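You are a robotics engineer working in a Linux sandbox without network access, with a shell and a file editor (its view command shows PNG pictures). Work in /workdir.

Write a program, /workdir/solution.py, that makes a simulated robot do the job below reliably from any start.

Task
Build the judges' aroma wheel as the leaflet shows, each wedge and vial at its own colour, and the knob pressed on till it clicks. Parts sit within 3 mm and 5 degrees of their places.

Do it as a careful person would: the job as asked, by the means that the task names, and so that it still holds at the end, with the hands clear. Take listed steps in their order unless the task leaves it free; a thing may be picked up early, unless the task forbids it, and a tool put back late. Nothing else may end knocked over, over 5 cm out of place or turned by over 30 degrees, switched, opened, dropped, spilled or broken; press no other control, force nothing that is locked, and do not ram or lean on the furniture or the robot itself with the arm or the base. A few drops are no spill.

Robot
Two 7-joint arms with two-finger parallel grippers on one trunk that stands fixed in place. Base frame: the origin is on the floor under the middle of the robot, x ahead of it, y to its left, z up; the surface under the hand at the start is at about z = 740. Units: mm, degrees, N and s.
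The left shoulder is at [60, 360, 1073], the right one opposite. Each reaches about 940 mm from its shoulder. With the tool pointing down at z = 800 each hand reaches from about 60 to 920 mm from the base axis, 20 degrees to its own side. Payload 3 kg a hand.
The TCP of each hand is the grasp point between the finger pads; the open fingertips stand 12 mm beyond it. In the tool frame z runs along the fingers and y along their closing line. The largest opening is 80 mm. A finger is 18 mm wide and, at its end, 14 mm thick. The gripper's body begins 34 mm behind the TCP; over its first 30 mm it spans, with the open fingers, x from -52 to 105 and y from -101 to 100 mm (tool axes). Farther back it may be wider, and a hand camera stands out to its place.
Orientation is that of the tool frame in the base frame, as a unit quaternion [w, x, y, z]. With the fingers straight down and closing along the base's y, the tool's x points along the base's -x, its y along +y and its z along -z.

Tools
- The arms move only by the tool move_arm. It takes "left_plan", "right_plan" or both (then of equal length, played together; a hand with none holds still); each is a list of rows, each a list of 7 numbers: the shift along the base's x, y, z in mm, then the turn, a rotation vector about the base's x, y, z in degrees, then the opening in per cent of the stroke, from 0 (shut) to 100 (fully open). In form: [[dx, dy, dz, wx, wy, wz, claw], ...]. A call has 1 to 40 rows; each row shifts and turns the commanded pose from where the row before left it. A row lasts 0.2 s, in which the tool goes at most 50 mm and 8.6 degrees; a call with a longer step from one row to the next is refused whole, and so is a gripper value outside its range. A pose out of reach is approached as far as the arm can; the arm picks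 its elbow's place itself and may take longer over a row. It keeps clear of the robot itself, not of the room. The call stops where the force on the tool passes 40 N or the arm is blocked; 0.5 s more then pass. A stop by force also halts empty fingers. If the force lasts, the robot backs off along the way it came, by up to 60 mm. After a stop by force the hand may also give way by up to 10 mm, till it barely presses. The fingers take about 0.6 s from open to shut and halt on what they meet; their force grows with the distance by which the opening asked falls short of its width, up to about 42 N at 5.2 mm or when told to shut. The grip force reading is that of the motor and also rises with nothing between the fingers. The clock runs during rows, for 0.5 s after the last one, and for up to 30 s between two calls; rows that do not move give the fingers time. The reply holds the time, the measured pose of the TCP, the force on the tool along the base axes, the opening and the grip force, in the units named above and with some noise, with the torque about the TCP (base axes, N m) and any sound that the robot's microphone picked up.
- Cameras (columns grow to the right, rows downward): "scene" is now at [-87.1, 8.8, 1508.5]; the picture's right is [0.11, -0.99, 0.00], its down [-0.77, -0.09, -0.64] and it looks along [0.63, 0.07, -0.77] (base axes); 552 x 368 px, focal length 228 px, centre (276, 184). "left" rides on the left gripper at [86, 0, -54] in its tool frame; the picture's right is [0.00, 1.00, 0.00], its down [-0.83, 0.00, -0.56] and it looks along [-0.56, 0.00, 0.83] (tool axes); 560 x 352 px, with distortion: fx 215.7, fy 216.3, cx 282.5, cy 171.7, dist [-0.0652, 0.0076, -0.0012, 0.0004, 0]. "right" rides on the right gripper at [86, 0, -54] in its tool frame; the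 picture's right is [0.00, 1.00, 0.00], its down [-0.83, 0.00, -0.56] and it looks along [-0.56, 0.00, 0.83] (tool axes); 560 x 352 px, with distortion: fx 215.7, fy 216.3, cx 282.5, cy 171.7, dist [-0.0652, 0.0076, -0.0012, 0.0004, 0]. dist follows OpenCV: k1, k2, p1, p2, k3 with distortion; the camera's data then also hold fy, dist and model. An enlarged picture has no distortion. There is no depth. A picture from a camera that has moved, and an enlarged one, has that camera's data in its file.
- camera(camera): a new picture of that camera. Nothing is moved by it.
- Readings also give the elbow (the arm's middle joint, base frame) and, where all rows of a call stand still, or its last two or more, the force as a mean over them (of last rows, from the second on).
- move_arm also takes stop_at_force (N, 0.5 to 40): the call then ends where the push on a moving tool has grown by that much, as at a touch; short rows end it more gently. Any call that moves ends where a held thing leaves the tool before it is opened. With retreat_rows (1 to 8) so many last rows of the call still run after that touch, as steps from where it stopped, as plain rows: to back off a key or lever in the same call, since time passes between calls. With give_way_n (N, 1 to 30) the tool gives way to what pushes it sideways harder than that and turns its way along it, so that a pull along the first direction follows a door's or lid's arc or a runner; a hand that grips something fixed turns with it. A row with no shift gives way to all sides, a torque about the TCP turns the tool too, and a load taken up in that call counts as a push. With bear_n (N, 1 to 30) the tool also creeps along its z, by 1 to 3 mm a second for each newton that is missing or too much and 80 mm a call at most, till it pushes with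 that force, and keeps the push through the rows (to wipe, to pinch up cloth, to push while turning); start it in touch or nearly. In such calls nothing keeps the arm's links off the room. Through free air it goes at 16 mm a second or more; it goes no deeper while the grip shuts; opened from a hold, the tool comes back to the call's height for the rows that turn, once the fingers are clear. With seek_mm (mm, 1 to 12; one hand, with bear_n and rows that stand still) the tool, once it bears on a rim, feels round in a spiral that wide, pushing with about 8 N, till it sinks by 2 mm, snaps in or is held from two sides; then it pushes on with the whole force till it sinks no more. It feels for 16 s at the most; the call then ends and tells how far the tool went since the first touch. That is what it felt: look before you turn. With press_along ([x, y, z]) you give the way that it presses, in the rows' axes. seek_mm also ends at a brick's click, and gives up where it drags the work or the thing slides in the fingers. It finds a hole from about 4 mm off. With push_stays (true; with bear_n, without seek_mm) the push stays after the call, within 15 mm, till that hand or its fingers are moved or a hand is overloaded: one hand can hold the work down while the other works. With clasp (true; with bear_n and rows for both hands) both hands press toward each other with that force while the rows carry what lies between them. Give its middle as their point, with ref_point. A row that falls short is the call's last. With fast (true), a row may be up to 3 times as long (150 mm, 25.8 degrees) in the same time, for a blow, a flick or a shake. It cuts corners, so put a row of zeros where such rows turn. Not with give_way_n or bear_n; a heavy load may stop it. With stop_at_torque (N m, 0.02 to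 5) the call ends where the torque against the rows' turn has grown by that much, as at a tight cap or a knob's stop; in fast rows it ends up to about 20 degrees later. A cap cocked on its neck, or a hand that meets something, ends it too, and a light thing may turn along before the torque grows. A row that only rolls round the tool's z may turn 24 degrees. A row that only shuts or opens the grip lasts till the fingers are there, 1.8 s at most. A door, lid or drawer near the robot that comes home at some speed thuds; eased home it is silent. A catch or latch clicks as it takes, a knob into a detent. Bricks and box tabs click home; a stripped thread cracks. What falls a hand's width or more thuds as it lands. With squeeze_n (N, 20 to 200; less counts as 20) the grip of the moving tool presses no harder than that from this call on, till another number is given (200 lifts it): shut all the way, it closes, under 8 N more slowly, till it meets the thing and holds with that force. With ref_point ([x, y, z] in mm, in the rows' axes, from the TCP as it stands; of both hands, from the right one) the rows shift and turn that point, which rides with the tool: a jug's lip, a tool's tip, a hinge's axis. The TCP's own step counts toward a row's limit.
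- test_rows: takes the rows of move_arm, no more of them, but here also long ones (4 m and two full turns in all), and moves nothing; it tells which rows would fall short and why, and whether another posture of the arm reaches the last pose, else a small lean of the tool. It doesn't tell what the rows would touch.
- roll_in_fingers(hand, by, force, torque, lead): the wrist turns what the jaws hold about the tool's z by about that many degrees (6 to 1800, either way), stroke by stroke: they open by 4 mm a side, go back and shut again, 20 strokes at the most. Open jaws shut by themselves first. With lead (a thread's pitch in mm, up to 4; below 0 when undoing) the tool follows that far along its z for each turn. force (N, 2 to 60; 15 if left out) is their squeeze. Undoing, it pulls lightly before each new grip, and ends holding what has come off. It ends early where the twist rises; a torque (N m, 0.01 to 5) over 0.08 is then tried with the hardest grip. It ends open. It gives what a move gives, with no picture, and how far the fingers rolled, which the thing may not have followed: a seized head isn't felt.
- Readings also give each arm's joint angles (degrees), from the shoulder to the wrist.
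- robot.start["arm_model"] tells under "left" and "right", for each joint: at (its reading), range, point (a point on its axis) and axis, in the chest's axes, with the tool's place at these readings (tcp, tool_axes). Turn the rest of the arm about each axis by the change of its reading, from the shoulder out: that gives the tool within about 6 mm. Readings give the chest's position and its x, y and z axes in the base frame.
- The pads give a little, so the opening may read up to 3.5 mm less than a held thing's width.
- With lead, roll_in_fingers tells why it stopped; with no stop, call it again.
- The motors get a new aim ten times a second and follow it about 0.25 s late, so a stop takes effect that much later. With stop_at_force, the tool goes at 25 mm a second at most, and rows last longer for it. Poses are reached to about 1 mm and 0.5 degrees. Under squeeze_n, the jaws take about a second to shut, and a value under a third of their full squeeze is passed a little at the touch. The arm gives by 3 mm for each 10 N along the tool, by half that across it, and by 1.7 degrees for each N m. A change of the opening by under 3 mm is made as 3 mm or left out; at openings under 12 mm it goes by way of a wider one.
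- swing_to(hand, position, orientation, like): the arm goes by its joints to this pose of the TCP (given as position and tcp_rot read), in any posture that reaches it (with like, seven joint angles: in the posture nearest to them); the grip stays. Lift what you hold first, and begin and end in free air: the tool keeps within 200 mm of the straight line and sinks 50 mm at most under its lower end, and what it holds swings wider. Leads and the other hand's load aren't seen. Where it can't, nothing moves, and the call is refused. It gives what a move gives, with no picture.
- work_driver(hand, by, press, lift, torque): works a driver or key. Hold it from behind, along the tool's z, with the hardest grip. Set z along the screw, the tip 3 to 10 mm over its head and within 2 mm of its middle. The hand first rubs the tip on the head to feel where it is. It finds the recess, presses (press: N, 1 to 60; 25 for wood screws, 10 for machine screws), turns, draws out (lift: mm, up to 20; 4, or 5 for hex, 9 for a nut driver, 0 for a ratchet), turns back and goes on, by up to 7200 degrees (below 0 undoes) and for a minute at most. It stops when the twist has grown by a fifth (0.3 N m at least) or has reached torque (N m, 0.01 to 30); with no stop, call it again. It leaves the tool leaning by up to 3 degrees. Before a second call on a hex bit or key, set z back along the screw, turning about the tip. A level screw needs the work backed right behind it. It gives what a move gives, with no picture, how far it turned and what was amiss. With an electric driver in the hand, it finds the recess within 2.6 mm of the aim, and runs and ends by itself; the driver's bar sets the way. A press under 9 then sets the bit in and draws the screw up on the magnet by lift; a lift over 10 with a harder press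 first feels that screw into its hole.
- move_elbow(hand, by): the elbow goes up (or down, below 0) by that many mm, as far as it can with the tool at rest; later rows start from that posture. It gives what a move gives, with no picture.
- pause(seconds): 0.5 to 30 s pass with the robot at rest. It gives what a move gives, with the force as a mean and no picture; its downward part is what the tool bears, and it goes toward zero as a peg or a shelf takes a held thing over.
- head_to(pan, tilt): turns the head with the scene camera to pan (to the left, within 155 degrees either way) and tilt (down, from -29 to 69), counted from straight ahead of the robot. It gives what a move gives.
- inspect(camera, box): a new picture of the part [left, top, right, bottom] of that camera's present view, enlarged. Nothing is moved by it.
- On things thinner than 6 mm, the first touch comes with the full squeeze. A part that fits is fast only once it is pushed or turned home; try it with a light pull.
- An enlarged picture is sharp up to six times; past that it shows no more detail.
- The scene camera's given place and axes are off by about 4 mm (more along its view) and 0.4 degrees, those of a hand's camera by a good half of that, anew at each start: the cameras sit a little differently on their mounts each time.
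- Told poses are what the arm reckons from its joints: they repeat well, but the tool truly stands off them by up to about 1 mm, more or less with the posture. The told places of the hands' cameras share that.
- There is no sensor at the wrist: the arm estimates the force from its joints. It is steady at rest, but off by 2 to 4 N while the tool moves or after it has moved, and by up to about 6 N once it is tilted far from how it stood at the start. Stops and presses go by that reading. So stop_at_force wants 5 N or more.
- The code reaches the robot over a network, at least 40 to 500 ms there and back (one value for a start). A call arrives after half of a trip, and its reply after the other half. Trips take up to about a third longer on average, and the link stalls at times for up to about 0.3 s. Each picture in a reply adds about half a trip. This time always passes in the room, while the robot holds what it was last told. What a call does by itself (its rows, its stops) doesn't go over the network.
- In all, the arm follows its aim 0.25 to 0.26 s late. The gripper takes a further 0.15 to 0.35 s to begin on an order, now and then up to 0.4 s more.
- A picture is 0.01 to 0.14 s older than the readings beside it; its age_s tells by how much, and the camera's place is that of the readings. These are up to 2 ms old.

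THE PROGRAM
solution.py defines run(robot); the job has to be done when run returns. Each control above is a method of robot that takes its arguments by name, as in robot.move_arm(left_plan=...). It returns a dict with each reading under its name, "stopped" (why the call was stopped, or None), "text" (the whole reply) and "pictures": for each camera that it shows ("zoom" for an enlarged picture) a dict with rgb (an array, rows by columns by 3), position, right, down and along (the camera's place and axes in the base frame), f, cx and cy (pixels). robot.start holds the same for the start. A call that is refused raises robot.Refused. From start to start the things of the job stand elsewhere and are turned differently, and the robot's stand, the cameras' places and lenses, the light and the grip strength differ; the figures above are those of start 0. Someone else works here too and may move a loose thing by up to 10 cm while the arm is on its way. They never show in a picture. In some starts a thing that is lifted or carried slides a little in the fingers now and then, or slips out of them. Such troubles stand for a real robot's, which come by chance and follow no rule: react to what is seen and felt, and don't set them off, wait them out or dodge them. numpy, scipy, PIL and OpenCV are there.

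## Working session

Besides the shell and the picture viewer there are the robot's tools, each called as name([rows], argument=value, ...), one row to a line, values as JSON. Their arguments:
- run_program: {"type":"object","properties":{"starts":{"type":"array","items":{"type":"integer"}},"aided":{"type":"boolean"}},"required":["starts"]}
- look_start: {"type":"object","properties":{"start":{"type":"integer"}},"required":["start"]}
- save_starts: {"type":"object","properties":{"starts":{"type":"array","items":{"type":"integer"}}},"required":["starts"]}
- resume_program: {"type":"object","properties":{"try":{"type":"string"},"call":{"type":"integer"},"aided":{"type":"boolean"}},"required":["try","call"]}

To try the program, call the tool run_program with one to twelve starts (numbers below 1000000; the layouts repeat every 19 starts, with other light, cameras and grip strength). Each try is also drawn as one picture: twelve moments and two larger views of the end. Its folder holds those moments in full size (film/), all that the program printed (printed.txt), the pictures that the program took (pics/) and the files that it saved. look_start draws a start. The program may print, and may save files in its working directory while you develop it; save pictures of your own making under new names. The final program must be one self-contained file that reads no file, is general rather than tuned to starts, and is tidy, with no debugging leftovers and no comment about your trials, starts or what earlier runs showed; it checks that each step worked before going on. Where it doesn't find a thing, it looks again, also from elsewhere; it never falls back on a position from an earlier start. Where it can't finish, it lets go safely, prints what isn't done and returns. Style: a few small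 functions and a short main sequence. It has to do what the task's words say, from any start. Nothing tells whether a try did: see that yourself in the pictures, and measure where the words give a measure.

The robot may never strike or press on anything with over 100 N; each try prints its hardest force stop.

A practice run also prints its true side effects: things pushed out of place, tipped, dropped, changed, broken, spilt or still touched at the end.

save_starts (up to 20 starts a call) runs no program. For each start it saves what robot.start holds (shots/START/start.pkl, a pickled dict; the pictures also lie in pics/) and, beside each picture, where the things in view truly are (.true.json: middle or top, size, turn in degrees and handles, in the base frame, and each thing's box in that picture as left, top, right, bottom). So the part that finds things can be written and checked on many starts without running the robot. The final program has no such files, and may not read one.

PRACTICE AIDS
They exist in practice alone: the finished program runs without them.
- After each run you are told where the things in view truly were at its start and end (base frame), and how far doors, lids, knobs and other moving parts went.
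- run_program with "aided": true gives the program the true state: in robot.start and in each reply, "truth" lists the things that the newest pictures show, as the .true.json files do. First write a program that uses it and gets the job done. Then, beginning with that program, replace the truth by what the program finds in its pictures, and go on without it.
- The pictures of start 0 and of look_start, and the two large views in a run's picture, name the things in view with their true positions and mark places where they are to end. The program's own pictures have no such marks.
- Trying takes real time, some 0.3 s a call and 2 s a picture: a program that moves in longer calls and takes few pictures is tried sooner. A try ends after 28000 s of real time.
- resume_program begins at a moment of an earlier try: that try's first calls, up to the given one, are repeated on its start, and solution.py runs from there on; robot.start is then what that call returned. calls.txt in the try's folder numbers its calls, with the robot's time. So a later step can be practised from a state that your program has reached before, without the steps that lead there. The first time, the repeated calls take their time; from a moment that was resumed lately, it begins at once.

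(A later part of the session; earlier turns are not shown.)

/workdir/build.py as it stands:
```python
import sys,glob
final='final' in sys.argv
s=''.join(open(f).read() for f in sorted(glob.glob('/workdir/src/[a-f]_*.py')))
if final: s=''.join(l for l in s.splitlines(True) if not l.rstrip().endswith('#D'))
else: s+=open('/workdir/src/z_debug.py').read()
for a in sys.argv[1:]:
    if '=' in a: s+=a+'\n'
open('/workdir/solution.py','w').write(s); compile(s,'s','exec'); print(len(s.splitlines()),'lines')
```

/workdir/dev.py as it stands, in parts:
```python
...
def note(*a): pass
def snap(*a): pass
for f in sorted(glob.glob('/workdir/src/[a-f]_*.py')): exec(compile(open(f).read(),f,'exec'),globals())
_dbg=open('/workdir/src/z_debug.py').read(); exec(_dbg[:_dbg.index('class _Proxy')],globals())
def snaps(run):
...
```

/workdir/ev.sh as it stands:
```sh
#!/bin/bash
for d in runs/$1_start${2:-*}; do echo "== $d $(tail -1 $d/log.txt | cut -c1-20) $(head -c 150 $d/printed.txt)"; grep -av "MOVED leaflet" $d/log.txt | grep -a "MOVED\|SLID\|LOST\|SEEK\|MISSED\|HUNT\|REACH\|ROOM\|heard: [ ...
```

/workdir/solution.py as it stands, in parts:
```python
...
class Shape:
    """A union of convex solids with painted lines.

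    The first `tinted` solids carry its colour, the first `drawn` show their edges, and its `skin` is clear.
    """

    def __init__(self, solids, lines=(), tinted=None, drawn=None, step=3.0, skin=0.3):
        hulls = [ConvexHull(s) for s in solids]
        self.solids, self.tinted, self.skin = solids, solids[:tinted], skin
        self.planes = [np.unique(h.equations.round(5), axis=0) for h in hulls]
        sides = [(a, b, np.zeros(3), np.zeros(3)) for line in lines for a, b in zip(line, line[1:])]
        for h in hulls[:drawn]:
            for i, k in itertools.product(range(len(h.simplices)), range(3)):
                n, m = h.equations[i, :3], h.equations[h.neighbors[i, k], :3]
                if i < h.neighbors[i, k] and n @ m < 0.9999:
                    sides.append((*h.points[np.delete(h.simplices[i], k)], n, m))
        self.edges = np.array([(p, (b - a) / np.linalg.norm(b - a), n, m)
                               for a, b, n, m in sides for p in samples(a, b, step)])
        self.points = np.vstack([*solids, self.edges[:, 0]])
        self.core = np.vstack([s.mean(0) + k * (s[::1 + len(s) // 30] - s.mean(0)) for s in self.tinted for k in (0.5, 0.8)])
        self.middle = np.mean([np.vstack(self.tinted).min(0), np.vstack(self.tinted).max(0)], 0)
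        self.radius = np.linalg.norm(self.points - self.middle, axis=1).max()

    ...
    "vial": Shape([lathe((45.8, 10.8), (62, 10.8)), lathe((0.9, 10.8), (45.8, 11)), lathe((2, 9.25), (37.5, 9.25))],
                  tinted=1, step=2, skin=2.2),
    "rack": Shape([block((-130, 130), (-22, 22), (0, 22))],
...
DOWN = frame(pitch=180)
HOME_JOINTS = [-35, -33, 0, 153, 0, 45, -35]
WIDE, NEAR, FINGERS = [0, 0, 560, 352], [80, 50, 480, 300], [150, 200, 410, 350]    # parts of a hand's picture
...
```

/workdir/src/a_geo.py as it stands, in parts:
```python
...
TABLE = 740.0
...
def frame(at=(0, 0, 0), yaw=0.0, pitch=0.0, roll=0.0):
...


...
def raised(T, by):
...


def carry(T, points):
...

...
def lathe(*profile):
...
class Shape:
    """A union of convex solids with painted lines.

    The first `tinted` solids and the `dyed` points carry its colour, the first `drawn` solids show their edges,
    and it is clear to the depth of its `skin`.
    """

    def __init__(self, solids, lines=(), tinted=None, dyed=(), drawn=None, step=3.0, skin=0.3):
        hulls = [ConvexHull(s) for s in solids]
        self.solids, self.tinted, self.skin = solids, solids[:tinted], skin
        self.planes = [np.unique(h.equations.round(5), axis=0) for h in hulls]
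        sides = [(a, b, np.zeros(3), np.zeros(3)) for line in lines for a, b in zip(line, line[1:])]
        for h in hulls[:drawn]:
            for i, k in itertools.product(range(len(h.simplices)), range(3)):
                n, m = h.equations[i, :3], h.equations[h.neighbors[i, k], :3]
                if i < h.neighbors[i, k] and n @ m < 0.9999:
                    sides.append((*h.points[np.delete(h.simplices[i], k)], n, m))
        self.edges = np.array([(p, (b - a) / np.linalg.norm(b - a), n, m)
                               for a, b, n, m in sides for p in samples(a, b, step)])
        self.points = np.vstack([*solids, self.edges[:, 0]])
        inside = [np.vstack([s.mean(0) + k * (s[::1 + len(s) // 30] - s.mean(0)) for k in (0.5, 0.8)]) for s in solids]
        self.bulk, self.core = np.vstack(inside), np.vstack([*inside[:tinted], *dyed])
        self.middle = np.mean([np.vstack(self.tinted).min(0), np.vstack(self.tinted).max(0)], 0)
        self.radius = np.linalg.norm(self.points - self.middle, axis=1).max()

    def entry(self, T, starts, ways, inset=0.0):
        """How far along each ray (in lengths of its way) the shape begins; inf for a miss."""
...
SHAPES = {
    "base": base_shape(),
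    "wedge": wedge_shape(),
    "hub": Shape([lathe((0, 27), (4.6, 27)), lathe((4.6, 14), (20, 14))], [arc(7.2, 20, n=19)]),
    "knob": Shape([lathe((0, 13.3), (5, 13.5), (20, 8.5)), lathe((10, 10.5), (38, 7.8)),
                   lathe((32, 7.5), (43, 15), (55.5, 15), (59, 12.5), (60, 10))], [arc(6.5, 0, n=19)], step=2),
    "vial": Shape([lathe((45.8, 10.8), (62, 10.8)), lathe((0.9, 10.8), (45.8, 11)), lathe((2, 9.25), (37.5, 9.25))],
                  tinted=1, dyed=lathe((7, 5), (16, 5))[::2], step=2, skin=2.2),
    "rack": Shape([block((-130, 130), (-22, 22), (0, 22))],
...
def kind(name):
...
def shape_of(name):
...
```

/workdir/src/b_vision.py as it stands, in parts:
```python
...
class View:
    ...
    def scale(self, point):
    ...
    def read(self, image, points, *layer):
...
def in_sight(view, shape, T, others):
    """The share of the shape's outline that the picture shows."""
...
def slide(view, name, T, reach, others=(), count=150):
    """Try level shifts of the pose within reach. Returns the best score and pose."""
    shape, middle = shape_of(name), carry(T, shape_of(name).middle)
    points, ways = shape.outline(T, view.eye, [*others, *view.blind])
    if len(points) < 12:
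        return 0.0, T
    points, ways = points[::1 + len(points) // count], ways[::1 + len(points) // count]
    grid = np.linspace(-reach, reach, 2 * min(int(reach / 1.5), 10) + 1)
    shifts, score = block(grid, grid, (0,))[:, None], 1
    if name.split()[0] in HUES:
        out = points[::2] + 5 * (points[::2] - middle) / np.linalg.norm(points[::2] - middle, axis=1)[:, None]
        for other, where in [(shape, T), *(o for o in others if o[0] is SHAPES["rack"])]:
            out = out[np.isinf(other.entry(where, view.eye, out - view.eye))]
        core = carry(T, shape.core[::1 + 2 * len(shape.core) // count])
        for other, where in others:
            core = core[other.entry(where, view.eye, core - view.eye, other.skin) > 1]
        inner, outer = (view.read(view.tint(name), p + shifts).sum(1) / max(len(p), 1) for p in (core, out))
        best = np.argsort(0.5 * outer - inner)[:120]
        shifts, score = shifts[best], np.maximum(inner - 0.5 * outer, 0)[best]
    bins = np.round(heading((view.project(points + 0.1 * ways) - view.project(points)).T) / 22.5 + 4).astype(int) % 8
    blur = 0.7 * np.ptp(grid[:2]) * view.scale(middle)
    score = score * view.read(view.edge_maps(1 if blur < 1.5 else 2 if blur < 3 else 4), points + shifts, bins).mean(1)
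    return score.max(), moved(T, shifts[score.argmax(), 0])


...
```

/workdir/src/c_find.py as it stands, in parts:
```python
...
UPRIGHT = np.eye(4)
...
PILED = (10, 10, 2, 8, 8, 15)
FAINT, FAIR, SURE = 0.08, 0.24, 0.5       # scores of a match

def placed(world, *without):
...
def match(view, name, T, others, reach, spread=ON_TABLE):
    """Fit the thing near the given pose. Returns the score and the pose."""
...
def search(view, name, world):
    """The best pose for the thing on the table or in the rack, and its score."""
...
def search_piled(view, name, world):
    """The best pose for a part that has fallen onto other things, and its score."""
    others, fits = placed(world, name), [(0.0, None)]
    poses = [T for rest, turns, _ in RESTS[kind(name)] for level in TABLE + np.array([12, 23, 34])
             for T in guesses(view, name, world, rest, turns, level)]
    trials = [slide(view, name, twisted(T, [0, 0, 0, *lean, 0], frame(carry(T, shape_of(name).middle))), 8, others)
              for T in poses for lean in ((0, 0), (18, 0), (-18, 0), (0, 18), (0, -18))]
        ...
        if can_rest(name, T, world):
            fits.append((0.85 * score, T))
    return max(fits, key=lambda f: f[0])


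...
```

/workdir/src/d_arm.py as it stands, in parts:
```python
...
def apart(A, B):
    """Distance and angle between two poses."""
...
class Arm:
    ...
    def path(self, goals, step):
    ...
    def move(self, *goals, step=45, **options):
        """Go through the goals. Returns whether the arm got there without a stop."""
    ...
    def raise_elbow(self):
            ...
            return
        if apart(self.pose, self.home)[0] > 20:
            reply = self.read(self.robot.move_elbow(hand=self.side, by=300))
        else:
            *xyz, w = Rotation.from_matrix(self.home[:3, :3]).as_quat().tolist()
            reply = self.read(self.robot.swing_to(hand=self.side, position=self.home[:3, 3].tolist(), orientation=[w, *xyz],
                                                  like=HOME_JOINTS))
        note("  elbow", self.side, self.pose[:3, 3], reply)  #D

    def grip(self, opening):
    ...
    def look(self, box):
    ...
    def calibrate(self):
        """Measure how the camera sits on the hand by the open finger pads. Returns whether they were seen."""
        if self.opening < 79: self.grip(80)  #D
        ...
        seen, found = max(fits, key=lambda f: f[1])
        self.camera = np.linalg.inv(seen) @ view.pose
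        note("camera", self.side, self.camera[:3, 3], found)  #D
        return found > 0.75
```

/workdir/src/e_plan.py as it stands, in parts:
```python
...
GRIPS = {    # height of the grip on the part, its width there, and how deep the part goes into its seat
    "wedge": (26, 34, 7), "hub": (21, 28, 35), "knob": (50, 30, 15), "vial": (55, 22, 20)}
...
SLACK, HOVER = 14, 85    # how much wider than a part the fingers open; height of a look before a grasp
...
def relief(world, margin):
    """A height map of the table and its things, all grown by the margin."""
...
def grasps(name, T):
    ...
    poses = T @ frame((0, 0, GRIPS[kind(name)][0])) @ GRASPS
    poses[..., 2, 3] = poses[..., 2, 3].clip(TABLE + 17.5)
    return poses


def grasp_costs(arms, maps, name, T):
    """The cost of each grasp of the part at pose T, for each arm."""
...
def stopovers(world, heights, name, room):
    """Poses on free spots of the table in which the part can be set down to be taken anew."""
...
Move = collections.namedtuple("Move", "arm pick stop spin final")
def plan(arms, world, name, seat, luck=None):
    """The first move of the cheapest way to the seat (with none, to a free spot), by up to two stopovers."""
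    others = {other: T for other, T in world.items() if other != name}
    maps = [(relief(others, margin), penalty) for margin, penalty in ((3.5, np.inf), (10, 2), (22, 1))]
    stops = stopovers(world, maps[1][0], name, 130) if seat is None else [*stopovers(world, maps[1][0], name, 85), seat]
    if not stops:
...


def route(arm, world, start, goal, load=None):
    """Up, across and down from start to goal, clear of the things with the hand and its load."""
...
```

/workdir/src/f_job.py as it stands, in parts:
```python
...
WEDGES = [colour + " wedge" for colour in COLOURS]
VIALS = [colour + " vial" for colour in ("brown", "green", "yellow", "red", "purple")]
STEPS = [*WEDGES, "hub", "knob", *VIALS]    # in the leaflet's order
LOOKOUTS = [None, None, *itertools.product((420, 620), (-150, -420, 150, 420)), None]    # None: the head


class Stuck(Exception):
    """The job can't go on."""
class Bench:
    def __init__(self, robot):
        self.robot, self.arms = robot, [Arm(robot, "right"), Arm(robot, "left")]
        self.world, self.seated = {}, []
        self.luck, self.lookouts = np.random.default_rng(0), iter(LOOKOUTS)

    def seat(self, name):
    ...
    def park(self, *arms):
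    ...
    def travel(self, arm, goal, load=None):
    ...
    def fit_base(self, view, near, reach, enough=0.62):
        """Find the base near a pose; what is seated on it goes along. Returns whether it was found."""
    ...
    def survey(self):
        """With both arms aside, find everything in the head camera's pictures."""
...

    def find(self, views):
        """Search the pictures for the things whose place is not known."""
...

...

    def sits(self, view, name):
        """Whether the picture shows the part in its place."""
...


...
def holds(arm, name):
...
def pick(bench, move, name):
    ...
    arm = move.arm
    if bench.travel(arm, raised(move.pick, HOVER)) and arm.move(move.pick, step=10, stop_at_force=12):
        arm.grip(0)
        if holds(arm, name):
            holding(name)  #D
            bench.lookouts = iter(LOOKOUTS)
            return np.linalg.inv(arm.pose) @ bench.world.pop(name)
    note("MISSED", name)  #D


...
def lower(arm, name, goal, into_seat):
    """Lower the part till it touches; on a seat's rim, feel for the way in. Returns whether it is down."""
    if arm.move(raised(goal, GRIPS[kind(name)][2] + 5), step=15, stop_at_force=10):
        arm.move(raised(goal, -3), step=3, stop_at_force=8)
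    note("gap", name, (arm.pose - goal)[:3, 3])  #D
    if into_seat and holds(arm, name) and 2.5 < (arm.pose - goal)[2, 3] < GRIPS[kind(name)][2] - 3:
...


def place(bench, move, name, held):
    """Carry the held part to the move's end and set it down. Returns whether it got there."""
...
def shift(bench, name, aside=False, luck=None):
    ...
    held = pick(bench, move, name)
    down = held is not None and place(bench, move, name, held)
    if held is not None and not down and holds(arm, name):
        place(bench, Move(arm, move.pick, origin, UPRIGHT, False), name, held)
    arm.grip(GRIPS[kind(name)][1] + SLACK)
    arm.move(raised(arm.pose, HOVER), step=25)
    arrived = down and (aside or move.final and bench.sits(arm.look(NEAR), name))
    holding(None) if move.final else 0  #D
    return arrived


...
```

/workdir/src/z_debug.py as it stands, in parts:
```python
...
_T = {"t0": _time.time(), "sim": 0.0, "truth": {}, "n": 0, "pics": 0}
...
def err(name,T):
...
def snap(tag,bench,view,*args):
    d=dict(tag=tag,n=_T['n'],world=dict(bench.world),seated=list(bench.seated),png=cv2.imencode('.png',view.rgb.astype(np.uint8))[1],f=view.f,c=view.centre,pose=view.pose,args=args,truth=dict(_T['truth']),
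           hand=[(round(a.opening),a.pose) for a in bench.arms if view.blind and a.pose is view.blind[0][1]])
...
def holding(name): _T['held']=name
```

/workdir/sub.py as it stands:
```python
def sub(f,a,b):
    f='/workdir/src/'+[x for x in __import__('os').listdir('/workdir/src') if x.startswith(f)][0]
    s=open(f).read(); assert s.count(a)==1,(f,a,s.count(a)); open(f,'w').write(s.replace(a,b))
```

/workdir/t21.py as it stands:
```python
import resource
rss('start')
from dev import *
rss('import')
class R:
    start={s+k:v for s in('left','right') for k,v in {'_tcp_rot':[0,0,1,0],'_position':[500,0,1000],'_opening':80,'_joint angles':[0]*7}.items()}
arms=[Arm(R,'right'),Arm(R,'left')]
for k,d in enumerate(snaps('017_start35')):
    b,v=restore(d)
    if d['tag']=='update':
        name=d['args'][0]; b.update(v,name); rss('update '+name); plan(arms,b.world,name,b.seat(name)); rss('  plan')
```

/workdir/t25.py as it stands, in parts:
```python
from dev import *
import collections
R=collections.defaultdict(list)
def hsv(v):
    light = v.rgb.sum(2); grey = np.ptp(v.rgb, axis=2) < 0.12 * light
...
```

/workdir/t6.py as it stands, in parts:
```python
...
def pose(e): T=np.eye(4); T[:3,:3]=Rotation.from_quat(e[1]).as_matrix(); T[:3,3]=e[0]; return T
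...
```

```bash
cd /workdir && python - <<'E'
from sub import sub
sub('a','''    The first `tinted` solids and the `dyed` points carry its colour, the first `drawn` solids show their edges,
    and it is clear to the depth of its `skin`.
''','''    The first `tinted` solids carry its colour, the first `drawn` show their edges, and its `skin` is clear.
''')
sub('a','tinted=None, dyed=(), drawn=None','tinted=None, drawn=None')
sub('a','np.vstack([*inside[:tinted], *dyed])\n','np.vstack(inside[:tinted])\n')
sub('a','tinted=1, dyed=lathe((7, 5), (16, 5))[::2], step=2','tinted=1, step=2')
sub('b','''        for other, where in others:
            core = core[other.entry(where, view.eye, core - view.eye, other.skin) > 1]
''','')
sub('c','TABLE + np.array([12, 23, 34])','TABLE + np.array([12, 23, 34, 48])')
sub('c','FAINT, FAIR, SURE = 0.08, 0.24, 0.5       # scores of a match','FAINT, FAIR, GOOD, SURE = 0.08, 0.21, 0.35, 0.5    # scores of a match')
sub('c','fits.append((0.85 * score, T))','fits.append((0.9 * score, T))')
sub('d','''        self.camera = np.linalg.inv(seen) @ view.pose
''','''        self.camera = np.linalg.inv(seen if found > 0.7 else self.pose) @ view.pose
''')
sub('d','''        return found > 0.75
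''','')
sub('d','''open finger pads. Returns whether they were seen."""''','''open finger pads; unseen, its told place counts."""''')
sub('d','''        if apart(self.pose, self.home)[0] > 20:
            reply = self.read(self.robot.move_elbow(hand=self.side, by=300))
        else:
            *xyz, w = Rotation.from_matrix(self.home[:3, :3]).as_quat().tolist()
            reply = self.read(self.robot.swing_to(hand=self.side, position=self.home[:3, 3].tolist(), orientation=[w, *xyz],
                                                  like=HOME_JOINTS))
        note("  elbow", self.side, self.pose[:3, 3], reply)  #D
''','''        with contextlib.suppress(self.robot.Refused):
            if apart(self.pose, self.home)[0] > 20:
                self.read(self.robot.move_elbow(hand=self.side, by=300))
            else:
                *xyz, w = Rotation.from_matrix(self.home[:3, :3]).as_quat().tolist()
                self.read(self.robot.swing_to(hand=self.side, position=self.home[:3, 3].tolist(), orientation=[w, *xyz],
                                              like=HOME_JOINTS))
        note("  elbow", self.side, self.pose[:3, 3], self.joints)  #D
''')
sub('a','import collections\n','import collections\nimport contextlib\n')
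sub('e','''    poses[..., 2, 3] = poses[..., 2, 3].clip(TABLE + 17.5)
''','''    poses[..., 2, 3] = poses[..., 2, 3].clip(carry(T, shape_of(name).points)[:, 2].min() + 17.5)
''')
sub('e','''    maps = [(relief(others, margin), penalty) for margin, penalty in ((3.5, np.inf), (10, 2), (22, 1))]
''','''    maps = [(relief(others, margin), penalty) for margin, penalty in ((3.5, 8), (10, 2), (22, 1))]
    maps.append((maps[0][0] - 6, np.inf))
''')
s=open('src/f_job.py').read()
a=s.index('    def find(self, views)'); b=s.index('    def sits(')
s=s[:a]+'''    def locate(self, views, name):
        """The best pose for the thing in these pictures, and its score."""
        fits = [search(view, name, self.world) for view in views]
        if name in self.astray and max(score for score, _ in fits) < GOOD:
            fits += [search_piled(view, name, self.world) for view in views]
        return max(fits, key=lambda f: f[0])

    def find(self, views):
        """Search the pictures for the things whose place is not known."""
        [snap("find", self, view) for view in views]  #D
        for name in sorted((*WEDGES, "rack", *VIALS, "hub", "knob"), key=self.astray.__contains__):
            if name not in self.world:
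                score, T = self.locate(views, name)
                note("find", name, score, err(name, T))  #D
                if score > FAIR:
                    self.world[name] = T

    def hunt(self, name):
        """Look for a lost thing with the head camera, then from above with the hands' cameras."""
        note("HUNT", name)  #D
        self.astray.add(name)
        for spot in self.lookouts:
            if spot is None:
                self.survey()
            else:
                arm = self.arms[int(spot[1] > 0)]
                self.travel(arm, frame(spot) @ DOWN)
                self.find([arm.look(WIDE)])
            if name in self.world:
                return
        raise Stuck(f"the {name} is not to be found")

    def hiding(self, name):
        """What may hide parts of a thing: the others, and the base up to its rim."""
        return [*placed(self.world, name), (SHAPES["base"], raised(self.world["base"], 7.5))]

    def update(self, view, wanted):
        """Bring the places of the things near a hand's camera up to date."""
        snap("update", self, view, wanted)  #D
        if apart(self.world[wanted], self.world["base"])[0] < 150:
            self.fit_base(view, self.world["base"], 15)
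        for name in sorted(self.world, key=wanted.__eq__):
            T, others = self.world[name], self.hiding(name)
            near = view.scale(T[:3, 3]) > 0.6 and in_sight(view, shape_of(name), T, others) > 0.6
            if name != wanted and (name in ("base", "leaflet", *self.seated) or not near):
                continue
            score, T = match(view, name, T, others, 20)
            if name == wanted or score < FAIR:
                elsewhere = self.locate([view], name)
                score, T = elsewhere if elsewhere[0] > max(score, FAIR) else (score, T)
            note("update" if name == wanted else "   near", name, score, err(name, T))  #D
            if score > (FAINT if name == wanted else FAIR):
                self.world[name] = T
            elif name == wanted:
                del self.world[name]

'''+s[b:]
open('src/f_job.py','w').write(s)
sub('f','''LOOKOUTS = [None, None, *itertools.product((420, 620), (-150, -420, 150, 420)), None]    # None: the head
''','''LOOKOUTS = [None, *itertools.product((420, 620), (-150, -420, 150, 420), (960,)), None]    # None: the head
''')
sub('f','''        self.world, self.seated = {}, []
''','''        self.world, self.seated, self.astray = {}, [], set()
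''')
sub('f','''            bench.lookouts = iter(LOOKOUTS)
''','''            bench.astray.add(name)
''')
sub('f','''    if bench.travel(arm, raised(move.pick, HOVER)) and arm.move(move.pick, step=10, stop_at_force=12):
        arm.grip(0)
''','''    if bench.travel(arm, raised(move.pick, HOVER)):
        arm.move(move.pick, step=10, stop_at_force=12)
    if apart(arm.pose, move.pick)[0] < 5:
        arm.grip(0)
''')
sub('f','''    if arm.move(raised(goal, GRIPS[kind(name)][2] + 5), step=15, stop_at_force=10):
        arm.move(raised(goal, -3), step=3, stop_at_force=8)
''','''    if not arm.move(raised(goal, GRIPS[kind(name)][2] + 5), step=15, stop_at_force=10):
        note("RETRY", name)  #D
        return False
    arm.move(raised(goal, -3), step=3, stop_at_force=8)
''')
sub('f','''    down = held is not None and place(bench, move, name, held)
    if held is not None and not down and holds(arm, name):
        place(bench, Move(arm, move.pick, origin, UPRIGHT, False), name, held)
    arm.grip(GRIPS[kind(name)][1] + SLACK)
    arm.move(raised(arm.pose, HOVER), step=25)
    arrived = down and (aside or move.final and bench.sits(arm.look(NEAR), name))
    holding(None) if move.final else 0  #D
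    return arrived
''','''    down = False
    try:
        down = held is not None and place(bench, move, name, held)
    finally:
        if held is not None and not down and holds(arm, name):
            place(bench, Move(arm, move.pick, origin, UPRIGHT, False), name, held)
        arm.grip(GRIPS[kind(name)][1] + SLACK)
        arm.move(raised(arm.pose, HOVER), step=25)
    x, y, _ = arm.pose[:3, 3]
    bench.lookouts = iter([None, (x - 40, y, 900), (x - 100, y, 900), *LOOKOUTS])
    over_seat = held is not None and move.final and apart(arm.pose, bench.seat(name))[0] < 250
    arrived = over_seat and (down or name != "knob") and bench.sits(arm.look(NEAR), name) or down and aside
    holding(None) if move.final else 0  #D
    return arrived
''')
open('src/z_debug.py','a').write('''
SAB=0; SABLOW=.15
_travel=Bench.travel
def _sabotage(s,arm,goal,load=None):
    if 'rng' not in _T: _T['rng']=np.random.default_rng(int(abs(sum(s.robot.start['left_position'])*10+sum(s.robot.start['right_position'])*7))); _T['sab']=set()
    if load is not None and _T.get('held') not in _T['sab'] and _T['rng'].random()<SAB:
        _T['sab'].add(_T['held']); s.park(*(o for o in s.arms if o is not arm))
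        P=arm.path([*route(arm,s.world,arm.pose,goal,load),goal],10); k=int(len(P)*_T['rng'].uniform(SABLOW,1))
        rows=arm.rows(P[:k+1][::-4][::-1]); rows=arm.rows(arm.path([*[T for T in route(arm,s.world,arm.pose,goal,load)[:1] if P[k][2,3]>=T[2,3]-1],P[k]],45))
        arm.read(s.robot.move_arm(**{arm.side+'_plan':rows})); note('SABOTAGE',_T['held'],arm.pose[:3,3],(arm.pose-s.world['base'])[:3,3])
        arm.grip(arm.opening+8); arm.grip(0); _T['mark']=_T['n']; return False
    return _travel(s,arm,goal,load)
Bench.travel=_sabotage
''')
E
sed -i 's/b.seated=list(d\[.seated.\]);/b.seated=list(d["seated"]); b.astray=set(d.get("astray",()));/' dev.py; sed -i 's/seated=list(bench.seated),/seated=list(bench.seated),astray=set(bench.astray),/' src/z_debug.py; sed -i 's/\\|RETRY"/\\|RETRY\\|SABOT\\|PUSH"/' ev.sh
python build.py LIMIT=130 SAB=0.35 SABLOW=.3; python t21.py | tail -12
```

```text
1042 lines
[182 0s 14r]    near yellow vial 0.45 at [ 666.  -508.   740.1] up1.00 h-2 ERR [-0.  -1.   0.1] tilt0
[182 0s 14r]    near red vial 0.50 at [ 452.7 -218.   739.9] up1.00 h1 ERR [-0.3 -2.  -0.1] tilt0
[182 0s 14r]    near purple vial 0.52 at [ 638.7 -340.   740. ] up1.00 h-0 ERR [-0.3 -1.  -0. ] tilt0
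[182 0s 14r] update green vial 0.45 at [ 608.1 -429.8  740.1] up1.00 h2 ERR [ 0.1 -0.8  0.1] tilt0
update green vial 205 182
[182 0s 14r] plan green vial right cost -0.37 tip 0 to [711.63 -63.54 763.57] 1.00
  plan 205 181
[196 0s 14r]    near purple vial 0.48 at [ 639.  -339.4  739.9] up1.00 h-0 ERR [ 0.  -0.4 -0.1] tilt0
[196 0s 15r] update yellow vial 0.44 at [ 666.  -507.9  740.1] up1.00 h-1 ERR [ 0.  -0.9  0.1] tilt0
update yellow vial 205 187
[196 0s 16r] plan yellow vial right cost -0.11 tip 0 to [ 711.85 -137.82  763.32] 1.00
  plan 205 194
```

```bash
cd /workdir && python - <<'E'
from sub import sub
sub('e','''def plan(arms, world, name, seat, luck=None):
    """The first move of the cheapest way to the seat (with none, to a free spot), by up to two stopovers."""
''','''def plan(arms, world, name, seat, luck=None, graze=0):
    """The first move of the cheapest way to the seat (with none, to a free spot), by up to two stopovers.

    If need be, the fingers may come `graze` mm nearer than is safe to what lies under the part.
    """
''')
sub('e','''    maps = [(relief(others, margin), penalty) for margin, penalty in ((3.5, 8), (10, 2), (22, 1))]
    maps.append((maps[0][0] - 6, np.inf))
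''','''    maps = [(relief(others, margin), penalty) for margin, penalty in ((3.5, np.inf), (10, 2), (22, 1))]
''')
sub('e','''    here = grasp_costs(arms, maps, name, world[name])
''','''    here = grasp_costs(arms, [(maps[0][0] - graze, np.inf), (maps[0][0], 8), *maps[1:]], name, world[name])
''')
sub('f','move = plan(bench.arms, bench.world, name, seat, luck)','move = plan(bench.arms, bench.world, name, seat, luck, graze=6 * (name in bench.astray))')
E
python build.py LIMIT=130 SAB=0.35 SABLOW=.3; python t21.py | tail -1
```

```text
1044 lines
  plan 212 177
```

run_program(starts=[31,35,37,38,39,40,41,42,43,44], aided=true)

```text
start 31: the program ran to its end; ended at 481 s after 213 calls; force stops 0; side effects: none; picture: runs/018_start31/film.png
truly, at the start (base frame, mm): purple wedge middle [725.0, 311.0, 754.0], turned 85.0 degrees; purple aroma vial middle [595.0, -392.0, 776.0], turned -90.0 degrees; red wedge middle [727.0, -264.0, 754.0], turned 39.0 degrees; red aroma vial middle [454.0, -145.0, 771.0], turned -84.0 degrees; yellow wedge middle [596.0, 194.0, 754.0], turned -116.0 degrees; yellow aroma vial middle [663.0, -560.0, 771.0], turned 64.0 degrees; green wedge middle [579.0, 387.0, 754.0], turned -6.0 degrees; green aroma vial middle [595.0, -340.0, 776.0], turned -90.0 degrees; brown wedge middle [766.0, 160.0, 754.0], turned -65.0 degrees; brown aroma vial middle [517.0, -298.0, 771.0], turned 88.0 degrees; brass hub middle [406.0, -339.0, 750.0], turned 112.0 degrees; centre knob middle [687.0, -418.0, 754.0], turned -13.0 degrees; vial rack middle [595.0, -340.0, 751.0], turned -90.0 degrees; aroma wheel base middle [660.0, -50.0, 769.0], turned -90.0 degrees
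truly, at the end (base frame, mm): purple wedge middle [604.0, -51.0, 768.0], turned -90.0 degrees; purple aroma vial middle [595.0, -392.0, 776.0], turned -90.0 degrees; red wedge middle [642.0, -103.0, 768.0], turned -18.0 degrees; red aroma vial middle [454.0, -145.0, 771.0], turned -84.0 degrees; yellow wedge middle [706.0, -84.0, 768.0], turned 53.0 degrees; yellow aroma vial middle [663.0, -560.0, 771.0], turned 64.0 degrees; green wedge middle [706.0, -17.0, 768.0], turned 127.0 degrees; green aroma vial middle [595.0, -340.0, 776.0], turned -90.0 degrees; brown wedge middle [643.0, 4.0, 768.0], turned -162.0 degrees; brown aroma vial middle [517.0, -298.0, 771.0], turned 88.0 degrees; brass hub middle [660.0, -50.0, 773.0], turned 175.0 degrees; centre knob middle [687.0, -418.0, 754.0], turned -13.0 degrees
Stopped: the knob would not go into its place. Not done: knob, brown vial, green vial, yellow vial, red vial, purple vial.

start 35: the program ran to its end; ended at 529 s after 256 calls; force stops 0; side effects: none; picture: runs/018_start35/film.png
truly, at the start (base frame, mm): purple wedge middle [667.0, 343.0, 754.0], turned -84.0 degrees; purple aroma vial middle [639.0, -339.0, 771.0], turned -4.0 degrees; red wedge middle [752.0, -367.0, 754.0], turned -31.0 degrees; red aroma vial middle [453.0, -216.0, 771.0], turned 57.0 degrees; yellow wedge middle [573.0, 80.0, 754.0], turned -4.0 degrees; yellow aroma vial middle [666.0, -507.0, 771.0], turned 86.0 degrees; green wedge middle [456.0, 223.0, 754.0], turned -171.0 degrees; green aroma vial middle [608.0, -429.0, 771.0], turned -105.0 degrees; brown wedge middle [744.0, 126.0, 754.0], turned -114.0 degrees; brown aroma vial middle [541.0, -337.0, 771.0], turned 47.0 degrees; brass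 hub middle [522.0, -608.0, 750.0], turned 53.0 degrees; centre knob middle [820.0, -519.0, 754.0], turned -175.0 degrees; vial rack middle [459.0, -364.0, 751.0], turned -90.0 degrees; aroma wheel base middle [660.0, -100.0, 769.0], turned -90.0 degrees
truly, at the end (base frame, mm): purple wedge middle [604.0, -100.0, 768.0], turned -90.0 degrees; purple aroma vial middle [639.0, -339.0, 771.0], turned -4.0 degrees; red wedge middle [643.0, -154.0, 768.0], turned -18.0 degrees; red aroma vial middle [453.0, -216.0, 771.0], turned 57.0 degrees; yellow wedge middle [706.0, -133.0, 768.0], turned 54.0 degrees; yellow aroma vial middle [666.0, -507.0, 771.0], turned 86.0 degrees; green wedge middle [706.0, -68.0, 768.0], turned 126.0 degrees; green aroma vial middle [608.0, -429.0, 771.0], turned -105.0 degrees; brown wedge middle [642.0, -46.0, 768.0], turned -161.0 degrees; brown aroma vial middle [541.0, -337.0, 771.0], turned 47.0 degrees; brass hub middle [660.0, -101.0, 773.0], turned 1.0 degrees; centre knob middle [820.0, -519.0, 754.0], turned -175.0 degrees; vial rack middle [459.0, -364.0, 751.0], turned -90.0 degrees
Stopped: the knob would not go into its place. Not done: knob, brown vial, green vial, yellow vial, red vial, purple vial.

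start 37: the program ran to its end; ended at 939 s after 381 calls; force stops 0; side effects: none; picture: runs/018_start37/film.png
truly, at the start (base frame, mm): purple wedge middle [751.0, 391.0, 754.0], turned -85.0 degrees; purple aroma vial middle [510.0, -334.0, 771.0], turned -42.0 degrees; red wedge middle [763.0, -273.0, 754.0], turned 173.0 degrees; red aroma vial middle [503.0, -77.0, 771.0], turned -165.0 degrees; yellow wedge middle [510.0, 123.0, 754.0], turned 132.0 degrees; yellow aroma vial middle [483.0, -401.0, 771.0], turned 60.0 degrees; green wedge middle [550.0, 300.0, 754.0], turned -85.0 degrees; green aroma vial middle [645.0, -340.0, 776.0], turned -90.0 degrees; brown wedge middle [744.0, 169.0, 754.0], turned -106.0 degrees; brown aroma vial middle [536.0, -168.0, 771.0], turned 76.0 degrees; brass hub middle [829.0, -400.0, 750.0], turned 136.0 degrees; centre knob middle [766.0, -474.0, 770.0], turned -75.0 degrees; vial rack middle [645.0, -340.0, 751.0], turned -90.0 degrees; aroma wheel base middle [710.0, -50.0, 769.0], turned -90.0 degrees
truly, at the end (base frame, mm): purple wedge middle [654.0, -50.0, 768.0], turned -90.0 degrees; purple aroma vial middle [510.0, -334.0, 771.0], turned -42.0 degrees; red wedge middle [693.0, -103.0, 768.0], turned -18.0 degrees; red aroma vial middle [503.0, -77.0, 771.0], turned -165.0 degrees; yellow wedge middle [755.0, -83.0, 768.0], turned 54.0 degrees; yellow aroma vial middle [483.0, -401.0, 771.0], turned 60.0 degrees; green wedge middle [756.0, -17.0, 768.0], turned 126.0 degrees; green aroma vial middle [645.0, -340.0, 776.0], turned -90.0 degrees; brown wedge middle [693.0, 3.0, 768.0], turned -162.0 degrees; brown aroma vial middle [676.0, 6.0, 814.0], turned 99.0 degrees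; brass hub middle [710.0, -50.0, 773.0], turned -154.0 degrees; centre knob middle [710.0, -50.0, 813.0], turned -13.0 degrees
Stopped: the brown vial would not go into its place. Not done: brown vial, green vial, yellow vial, red vial, purple vial.

start 38: the program ran to its end; ended at 335 s after 163 calls; force stops 0; side effects: none; picture: runs/018_start38/film.png
truly, at the start (base frame, mm): purple wedge middle [698.0, 350.0, 754.0], turned 172.0 degrees; purple aroma vial middle [447.0, -266.0, 771.0], turned 141.0 degrees; red wedge middle [711.0, -215.0, 754.0], turned 169.0 degrees; red aroma vial middle [594.0, -168.0, 771.0], turned -119.0 degrees; yellow wedge middle [487.0, 197.0, 754.0], turned -73.0 degrees; yellow aroma vial middle [369.0, -379.0, 771.0], turned 128.0 degrees; green wedge middle [368.0, 404.0, 754.0], turned 27.0 degrees; green aroma vial middle [613.0, -317.0, 771.0], turned -135.0 degrees; brown wedge middle [647.0, 207.0, 754.0], turned -119.0 degrees; brown aroma vial middle [607.0, -248.0, 771.0], turned -43.0 degrees; brass hub middle [695.0, -340.0, 750.0], turned -102.0 degrees; centre knob middle [716.0, -548.0, 754.0], turned 95.0 degrees; aroma wheel base middle [610.0, 0.0, 769.0], turned -90.0 degrees; vial rack middle [545.0, -290.0, 751.0], turned -90.0 degrees; leaflet middle [905.0, -75.0, 873.0], turned -94.0 degrees
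truly, at the end (base frame, mm): purple wedge middle [554.0, 0.0, 768.0], turned -90.0 degrees; purple aroma vial middle [447.0, -266.0, 771.0], turned 141.0 degrees; red wedge middle [592.0, -54.0, 768.0], turned -18.0 degrees; red aroma vial middle [594.0, -168.0, 771.0], turned -119.0 degrees; yellow wedge middle [656.0, -33.0, 768.0], turned 54.0 degrees; yellow aroma vial middle [369.0, -379.0, 771.0], turned 128.0 degrees; green wedge middle [656.0, 33.0, 768.0], turned 126.0 degrees; green aroma vial middle [613.0, -317.0, 771.0], turned -135.0 degrees; brown wedge middle [598.0, 72.0, 775.0], turned -158.0 degrees; brown aroma vial middle [607.0, -248.0, 771.0], turned -43.0 degrees; brass hub middle [610.0, 0.0, 773.0], turned -29.0 degrees; centre knob middle [677.0, -456.0, 755.0], turned -137.0 degrees
Stopped: the knob would not go into its place. Not done: knob, brown vial, green vial, yellow vial, red vial, purple vial.

start 39: the program ran to its end; ended at 248 s after 106 calls; force stops 0; side effects: none; picture: runs/018_start39/film.png
truly, at the start (base frame, mm): purple wedge middle [838.0, 326.0, 754.0], turned 124.0 degrees; purple aroma vial middle [570.0, -407.0, 771.0], turned 129.0 degrees; red wedge middle [795.0, -313.0, 754.0], turned 69.0 degrees; red aroma vial middle [458.0, -131.0, 771.0], turned -20.0 degrees; yellow wedge middle [512.0, 68.0, 754.0], turned 19.0 degrees; yellow aroma vial middle [723.0, -504.0, 771.0], turned 141.0 degrees; green wedge middle [518.0, 303.0, 754.0], turned 4.0 degrees; green aroma vial middle [611.0, -339.0, 771.0], turned 126.0 degrees; brown wedge middle [738.0, 174.0, 754.0], turned 178.0 degrees; brown aroma vial middle [572.0, -229.0, 771.0], turned -144.0 degrees; brass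 hub middle [438.0, -290.0, 750.0], turned -165.0 degrees; centre knob middle [812.0, -467.0, 754.0], turned -74.0 degrees; vial rack middle [645.0, -340.0, 751.0], turned -90.0 degrees; aroma wheel base middle [710.0, -50.0, 769.0], turned -90.0 degrees
truly, at the end (base frame, mm): purple wedge middle [653.0, -50.0, 768.0], turned -90.0 degrees; purple aroma vial middle [570.0, -407.0, 771.0], turned 129.0 degrees; red wedge middle [693.0, -104.0, 768.0], turned -18.0 degrees; red aroma vial middle [458.0, -131.0, 771.0], turned -20.0 degrees; yellow wedge middle [745.0, -78.0, 790.0], turned 53.0 degrees; yellow aroma vial middle [723.0, -504.0, 771.0], turned 141.0 degrees; green wedge middle [518.0, 303.0, 754.0], turned 4.0 degrees; green aroma vial middle [611.0, -339.0, 771.0], turned 126.0 degrees; brown wedge middle [738.0, 174.0, 754.0], turned 178.0 degrees; brown aroma vial middle [572.0, -229.0, 771.0], turned -144.0 degrees; brass hub middle [438.0, -290.0, 750.0], turned -165.0 degrees; centre knob middle [812.0, -467.0, 754.0], turned -74.0 degrees
Stopped: the yellow wedge is not to be found. Not done: yellow wedge, green wedge, brown wedge, hub, knob, brown vial, green vial, yellow vial, red vial, purple vial.

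start 40: the program ran to its end; ended at 311 s after 148 calls; force stops 0; side effects: none; picture: runs/018_start40/film.png
truly, at the start (base frame, mm): purple wedge middle [850.0, 288.0, 754.0], turned 179.0 degrees; purple aroma vial middle [702.0, -441.0, 771.0], turned -71.0 degrees; red wedge middle [747.0, -337.0, 754.0], turned 159.0 degrees; red aroma vial middle [458.0, -254.0, 771.0], turned -177.0 degrees; yellow wedge middle [583.0, 83.0, 754.0], turned 90.0 degrees; yellow aroma vial middle [524.0, -514.0, 771.0], turned 124.0 degrees; green wedge middle [538.0, 230.0, 754.0], turned 70.0 degrees; green aroma vial middle [496.0, -408.0, 771.0], turned 174.0 degrees; brown wedge middle [717.0, 99.0, 754.0], turned 114.0 degrees; brown aroma vial middle [522.0, -311.0, 771.0], turned 3.0 degrees; brass hub middle [722.0, -551.0, 750.0], turned 6.0 degrees; centre knob middle [875.0, -394.0, 754.0], turned -131.0 degrees; vial rack middle [595.0, -390.0, 751.0], turned -90.0 degrees; aroma wheel base middle [660.0, -100.0, 769.0], turned -90.0 degrees
truly, at the end (base frame, mm): purple wedge middle [604.0, -100.0, 768.0], turned -90.0 degrees; purple aroma vial middle [702.0, -441.0, 771.0], turned -71.0 degrees; red wedge middle [643.0, -153.0, 768.0], turned -18.0 degrees; red aroma vial middle [458.0, -254.0, 771.0], turned -177.0 degrees; yellow wedge middle [706.0, -134.0, 768.0], turned 54.0 degrees; yellow aroma vial middle [524.0, -514.0, 771.0], turned 124.0 degrees; green wedge middle [706.0, -67.0, 768.0], turned 126.0 degrees; green aroma vial middle [496.0, -408.0, 771.0], turned 174.0 degrees; brown wedge middle [643.0, -47.0, 768.0], turned -162.0 degrees; brown aroma vial middle [522.0, -311.0, 771.0], turned 3.0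 degrees; brass hub middle [661.0, -100.0, 773.0], turned 106.0 degrees; centre knob middle [875.0, -394.0, 754.0], turned -131.0 degrees; vial rack middle [595.0, -390.0, 751.0], turned -90.0 degrees
Stopped: the knob would not go into its place. Not done: knob, brown vial, green vial, yellow vial, red vial, purple vial.

start 41: the program ran to its end; ended at 702 s after 290 calls; force stops 0; side effects: none; picture: runs/018_start41/film.png
truly, at the start (base frame, mm): purple wedge middle [686.0, 362.0, 754.0], turned -74.0 degrees; purple aroma vial middle [587.0, -356.0, 771.0], turned -88.0 degrees; red wedge middle [751.0, -247.0, 754.0], turned -106.0 degrees; red aroma vial middle [516.0, -231.0, 771.0], turned -118.0 degrees; yellow wedge middle [555.0, 162.0, 754.0], turned -157.0 degrees; yellow aroma vial middle [502.0, -386.0, 771.0], turned 78.0 degrees; green wedge middle [469.0, 333.0, 754.0], turned -141.0 degrees; green aroma vial middle [463.0, -247.0, 771.0], turned 55.0 degrees; brown wedge middle [741.0, 189.0, 754.0], turned 2.0 degrees; brown aroma vial middle [621.0, -254.0, 771.0], turned -19.0 degrees; brass hub middle [791.0, -431.0, 750.0], turned 50.0 degrees; centre knob middle [700.0, -386.0, 754.0], turned -117.0 degrees; vial rack middle [429.0, -224.0, 751.0], turned -104.0 degrees; aroma wheel base middle [610.0, -50.0, 769.0], turned -90.0 degrees
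truly, at the end (base frame, mm): purple wedge middle [554.0, -50.0, 768.0], turned -90.0 degrees; purple aroma vial middle [587.0, -356.0, 771.0], turned -88.0 degrees; red wedge middle [593.0, -104.0, 768.0], turned -18.0 degrees; red aroma vial middle [516.0, -231.0, 771.0], turned -118.0 degrees; yellow wedge middle [656.0, -83.0, 768.0], turned 54.0 degrees; yellow aroma vial middle [502.0, -386.0, 771.0], turned 78.0 degrees; green wedge middle [655.0, -17.0, 768.0], turned 126.0 degrees; green aroma vial middle [463.0, -247.0, 771.0], turned 55.0 degrees; brown wedge middle [592.0, 3.0, 768.0], turned -162.0 degrees; brown aroma vial middle [590.0, 10.0, 794.0], turned -14.0 degrees; brass hub middle [611.0, -50.0, 773.0], turned 117.0 degrees; centre knob middle [610.0, -50.0, 813.0], turned -102.0 degrees
Stopped: the brown vial is not to be found. Not done: brown vial, green vial, yellow vial, red vial, purple vial.

start 42: the program ran to its end; ended at 396 s after 155 calls; force stops 0; side effects: none; picture: runs/018_start42/film.png
truly, at the start (base frame, mm): purple wedge middle [843.0, 217.0, 754.0], turned -74.0 degrees; purple aroma vial middle [481.0, -509.0, 771.0], turned 155.0 degrees; red wedge middle [698.0, -428.0, 754.0], turned 124.0 degrees; red aroma vial middle [387.0, -322.0, 771.0], turned -176.0 degrees; yellow wedge middle [542.0, 71.0, 754.0], turned -172.0 degrees; yellow aroma vial middle [555.0, -657.0, 771.0], turned 131.0 degrees; green wedge middle [678.0, 220.0, 754.0], turned 153.0 degrees; green aroma vial middle [478.0, -423.0, 771.0], turned -149.0 degrees; brown wedge middle [708.0, 66.0, 754.0], turned 21.0 degrees; brown aroma vial middle [471.0, -320.0, 771.0], turned 156.0 degrees; brass hub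 middle [368.0, -184.0, 750.0], turned -118.0 degrees; centre knob middle [698.0, -637.0, 754.0], turned -146.0 degrees; vial rack middle [545.0, -440.0, 751.0], turned -90.0 degrees; aroma wheel base middle [610.0, -150.0, 769.0], turned -90.0 degrees; leaflet middle [892.0, -230.0, 873.0], turned -91.0 degrees; espresso cup middle [1010.0, 160.0, 768.0], turned 30.0 degrees
truly, at the end (base frame, mm): purple wedge middle [553.0, -150.0, 768.0], turned -90.0 degrees; purple aroma vial middle [481.0, -509.0, 771.0], turned 155.0 degrees; red wedge middle [593.0, -203.0, 768.0], turned -18.0 degrees; red aroma vial middle [387.0, -322.0, 771.0], turned -176.0 degrees; yellow wedge middle [646.0, -158.0, 794.0], turned 61.0 degrees; yellow aroma vial middle [555.0, -657.0, 771.0], turned 131.0 degrees; green wedge middle [678.0, 220.0, 754.0], turned 153.0 degrees; green aroma vial middle [478.0, -423.0, 771.0], turned -149.0 degrees; brown wedge middle [708.0, 66.0, 754.0], turned 21.0 degrees; brown aroma vial middle [471.0, -320.0, 771.0], turned 156.0 degrees; brass hub middle [368.0, -184.0, 750.0], turned -118.0 degrees; centre knob middle [698.0, -637.0, 754.0], turned -146.0 degrees; vial rack middle [545.0, -440.0, 751.0], turned -90.0 degrees
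Stopped: the yellow wedge is not to be found. Not done: yellow wedge, green wedge, brown wedge, hub, knob, brown vial, green vial, yellow vial, red vial, purple vial.

start 43: the program ran to its end; ended at 711 s after 293 calls; force stops 0; side effects: none; picture: runs/018_start43/film.png
truly, at the start (base frame, mm): purple wedge middle [682.0, 301.0, 754.0], turned -110.0 degrees; purple aroma vial middle [545.0, -492.0, 776.0], turned -90.0 degrees; red wedge middle [675.0, -378.0, 754.0], turned -105.0 degrees; red aroma vial middle [418.0, -186.0, 771.0], turned -118.0 degrees; yellow wedge middle [450.0, 35.0, 754.0], turned -179.0 degrees; yellow aroma vial middle [629.0, -518.0, 771.0], turned 131.0 degrees; green wedge middle [396.0, 185.0, 754.0], turned -17.0 degrees; green aroma vial middle [413.0, -339.0, 771.0], turned 116.0 degrees; brown wedge middle [612.0, 134.0, 754.0], turned 157.0 degrees; brown aroma vial middle [467.0, -413.0, 771.0], turned 140.0 degrees; brass hub middle [392.0, -561.0, 750.0], turned 19.0 degrees; centre knob middle [705.0, -606.0, 754.0], turned 143.0 degrees; aroma wheel base middle [610.0, -150.0, 769.0], turned -90.0 degrees; vial rack middle [545.0, -440.0, 751.0], turned -90.0 degrees
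truly, at the end (base frame, mm): purple wedge middle [554.0, -151.0, 768.0], turned -90.0 degrees; purple aroma vial middle [545.0, -492.0, 776.0], turned -90.0 degrees; red wedge middle [592.0, -203.0, 768.0], turned -18.0 degrees; red aroma vial middle [418.0, -186.0, 771.0], turned -118.0 degrees; yellow wedge middle [655.0, -183.0, 768.0], turned 54.0 degrees; yellow aroma vial middle [629.0, -518.0, 771.0], turned 131.0 degrees; green wedge middle [656.0, -117.0, 768.0], turned 127.0 degrees; green aroma vial middle [413.0, -339.0, 771.0], turned 116.0 degrees; brown wedge middle [593.0, -96.0, 768.0], turned -162.0 degrees; brown aroma vial middle [467.0, -413.0, 771.0], turned 140.0 degrees; brass hub middle [610.0, -150.0, 773.0], turned 98.0 degrees; centre knob middle [705.0, -606.0, 754.0], turned 143.0 degrees; vial rack middle [545.0, -440.0, 751.0], turned -90.0 degrees
Stopped: the knob would not go into its place. Not done: knob, brown vial, green vial, yellow vial, red vial, purple vial.

start 44: the program ran to its end; ended at 596 s after 273 calls; force stops 0; side effects: none; picture: runs/018_start44/film.png
truly, at the start (base frame, mm): purple wedge middle [840.0, 359.0, 754.0], turned 163.0 degrees; purple aroma vial middle [780.0, -480.0, 771.0], turned -8.0 degrees; red wedge middle [852.0, -343.0, 754.0], turned 83.0 degrees; red aroma vial middle [750.0, -317.0, 771.0], turned -57.0 degrees; yellow wedge middle [672.0, 171.0, 754.0], turned -179.0 degrees; yellow aroma vial middle [769.0, -436.0, 771.0], turned 167.0 degrees; green wedge middle [647.0, 306.0, 754.0], turned -64.0 degrees; green aroma vial middle [744.0, -366.0, 771.0], turned 46.0 degrees; brown wedge middle [858.0, 138.0, 754.0], turned -33.0 degrees;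 brown aroma vial middle [583.0, -355.0, 771.0], turned -155.0 degrees; brass hub middle [865.0, -468.0, 750.0], turned 54.0 degrees; centre knob middle [794.0, -569.0, 754.0], turned -128.0 degrees; aroma wheel base middle [760.0, -100.0, 769.0], turned -90.0 degrees; vial rack middle [695.0, -390.0, 751.0], turned -90.0 degrees
truly, at the end (base frame, mm): purple wedge middle [703.0, -100.0, 768.0], turned -91.0 degrees; purple aroma vial middle [780.0, -480.0, 771.0], turned -8.0 degrees; red wedge middle [743.0, -153.0, 768.0], turned -18.0 degrees; red aroma vial middle [750.0, -317.0, 771.0], turned -57.0 degrees; yellow wedge middle [805.0, -133.0, 768.0], turned 55.0 degrees; yellow aroma vial middle [769.0, -436.0, 771.0], turned 167.0 degrees; green wedge middle [806.0, -67.0, 768.0], turned 126.0 degrees; green aroma vial middle [744.0, -366.0, 771.0], turned 46.0 degrees; brown wedge middle [742.0, -46.0, 768.0], turned -162.0 degrees; brown aroma vial middle [583.0, -355.0, 771.0], turned -155.0 degrees; brass hub middle [761.0, -101.0, 773.0], turned 26.0 degrees; centre knob middle [794.0, -569.0, 754.0], turned -128.0 degrees
Stopped: the knob would not go into its place. Not done: knob, brown vial, green vial, yellow vial, red vial, purple vial.
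```

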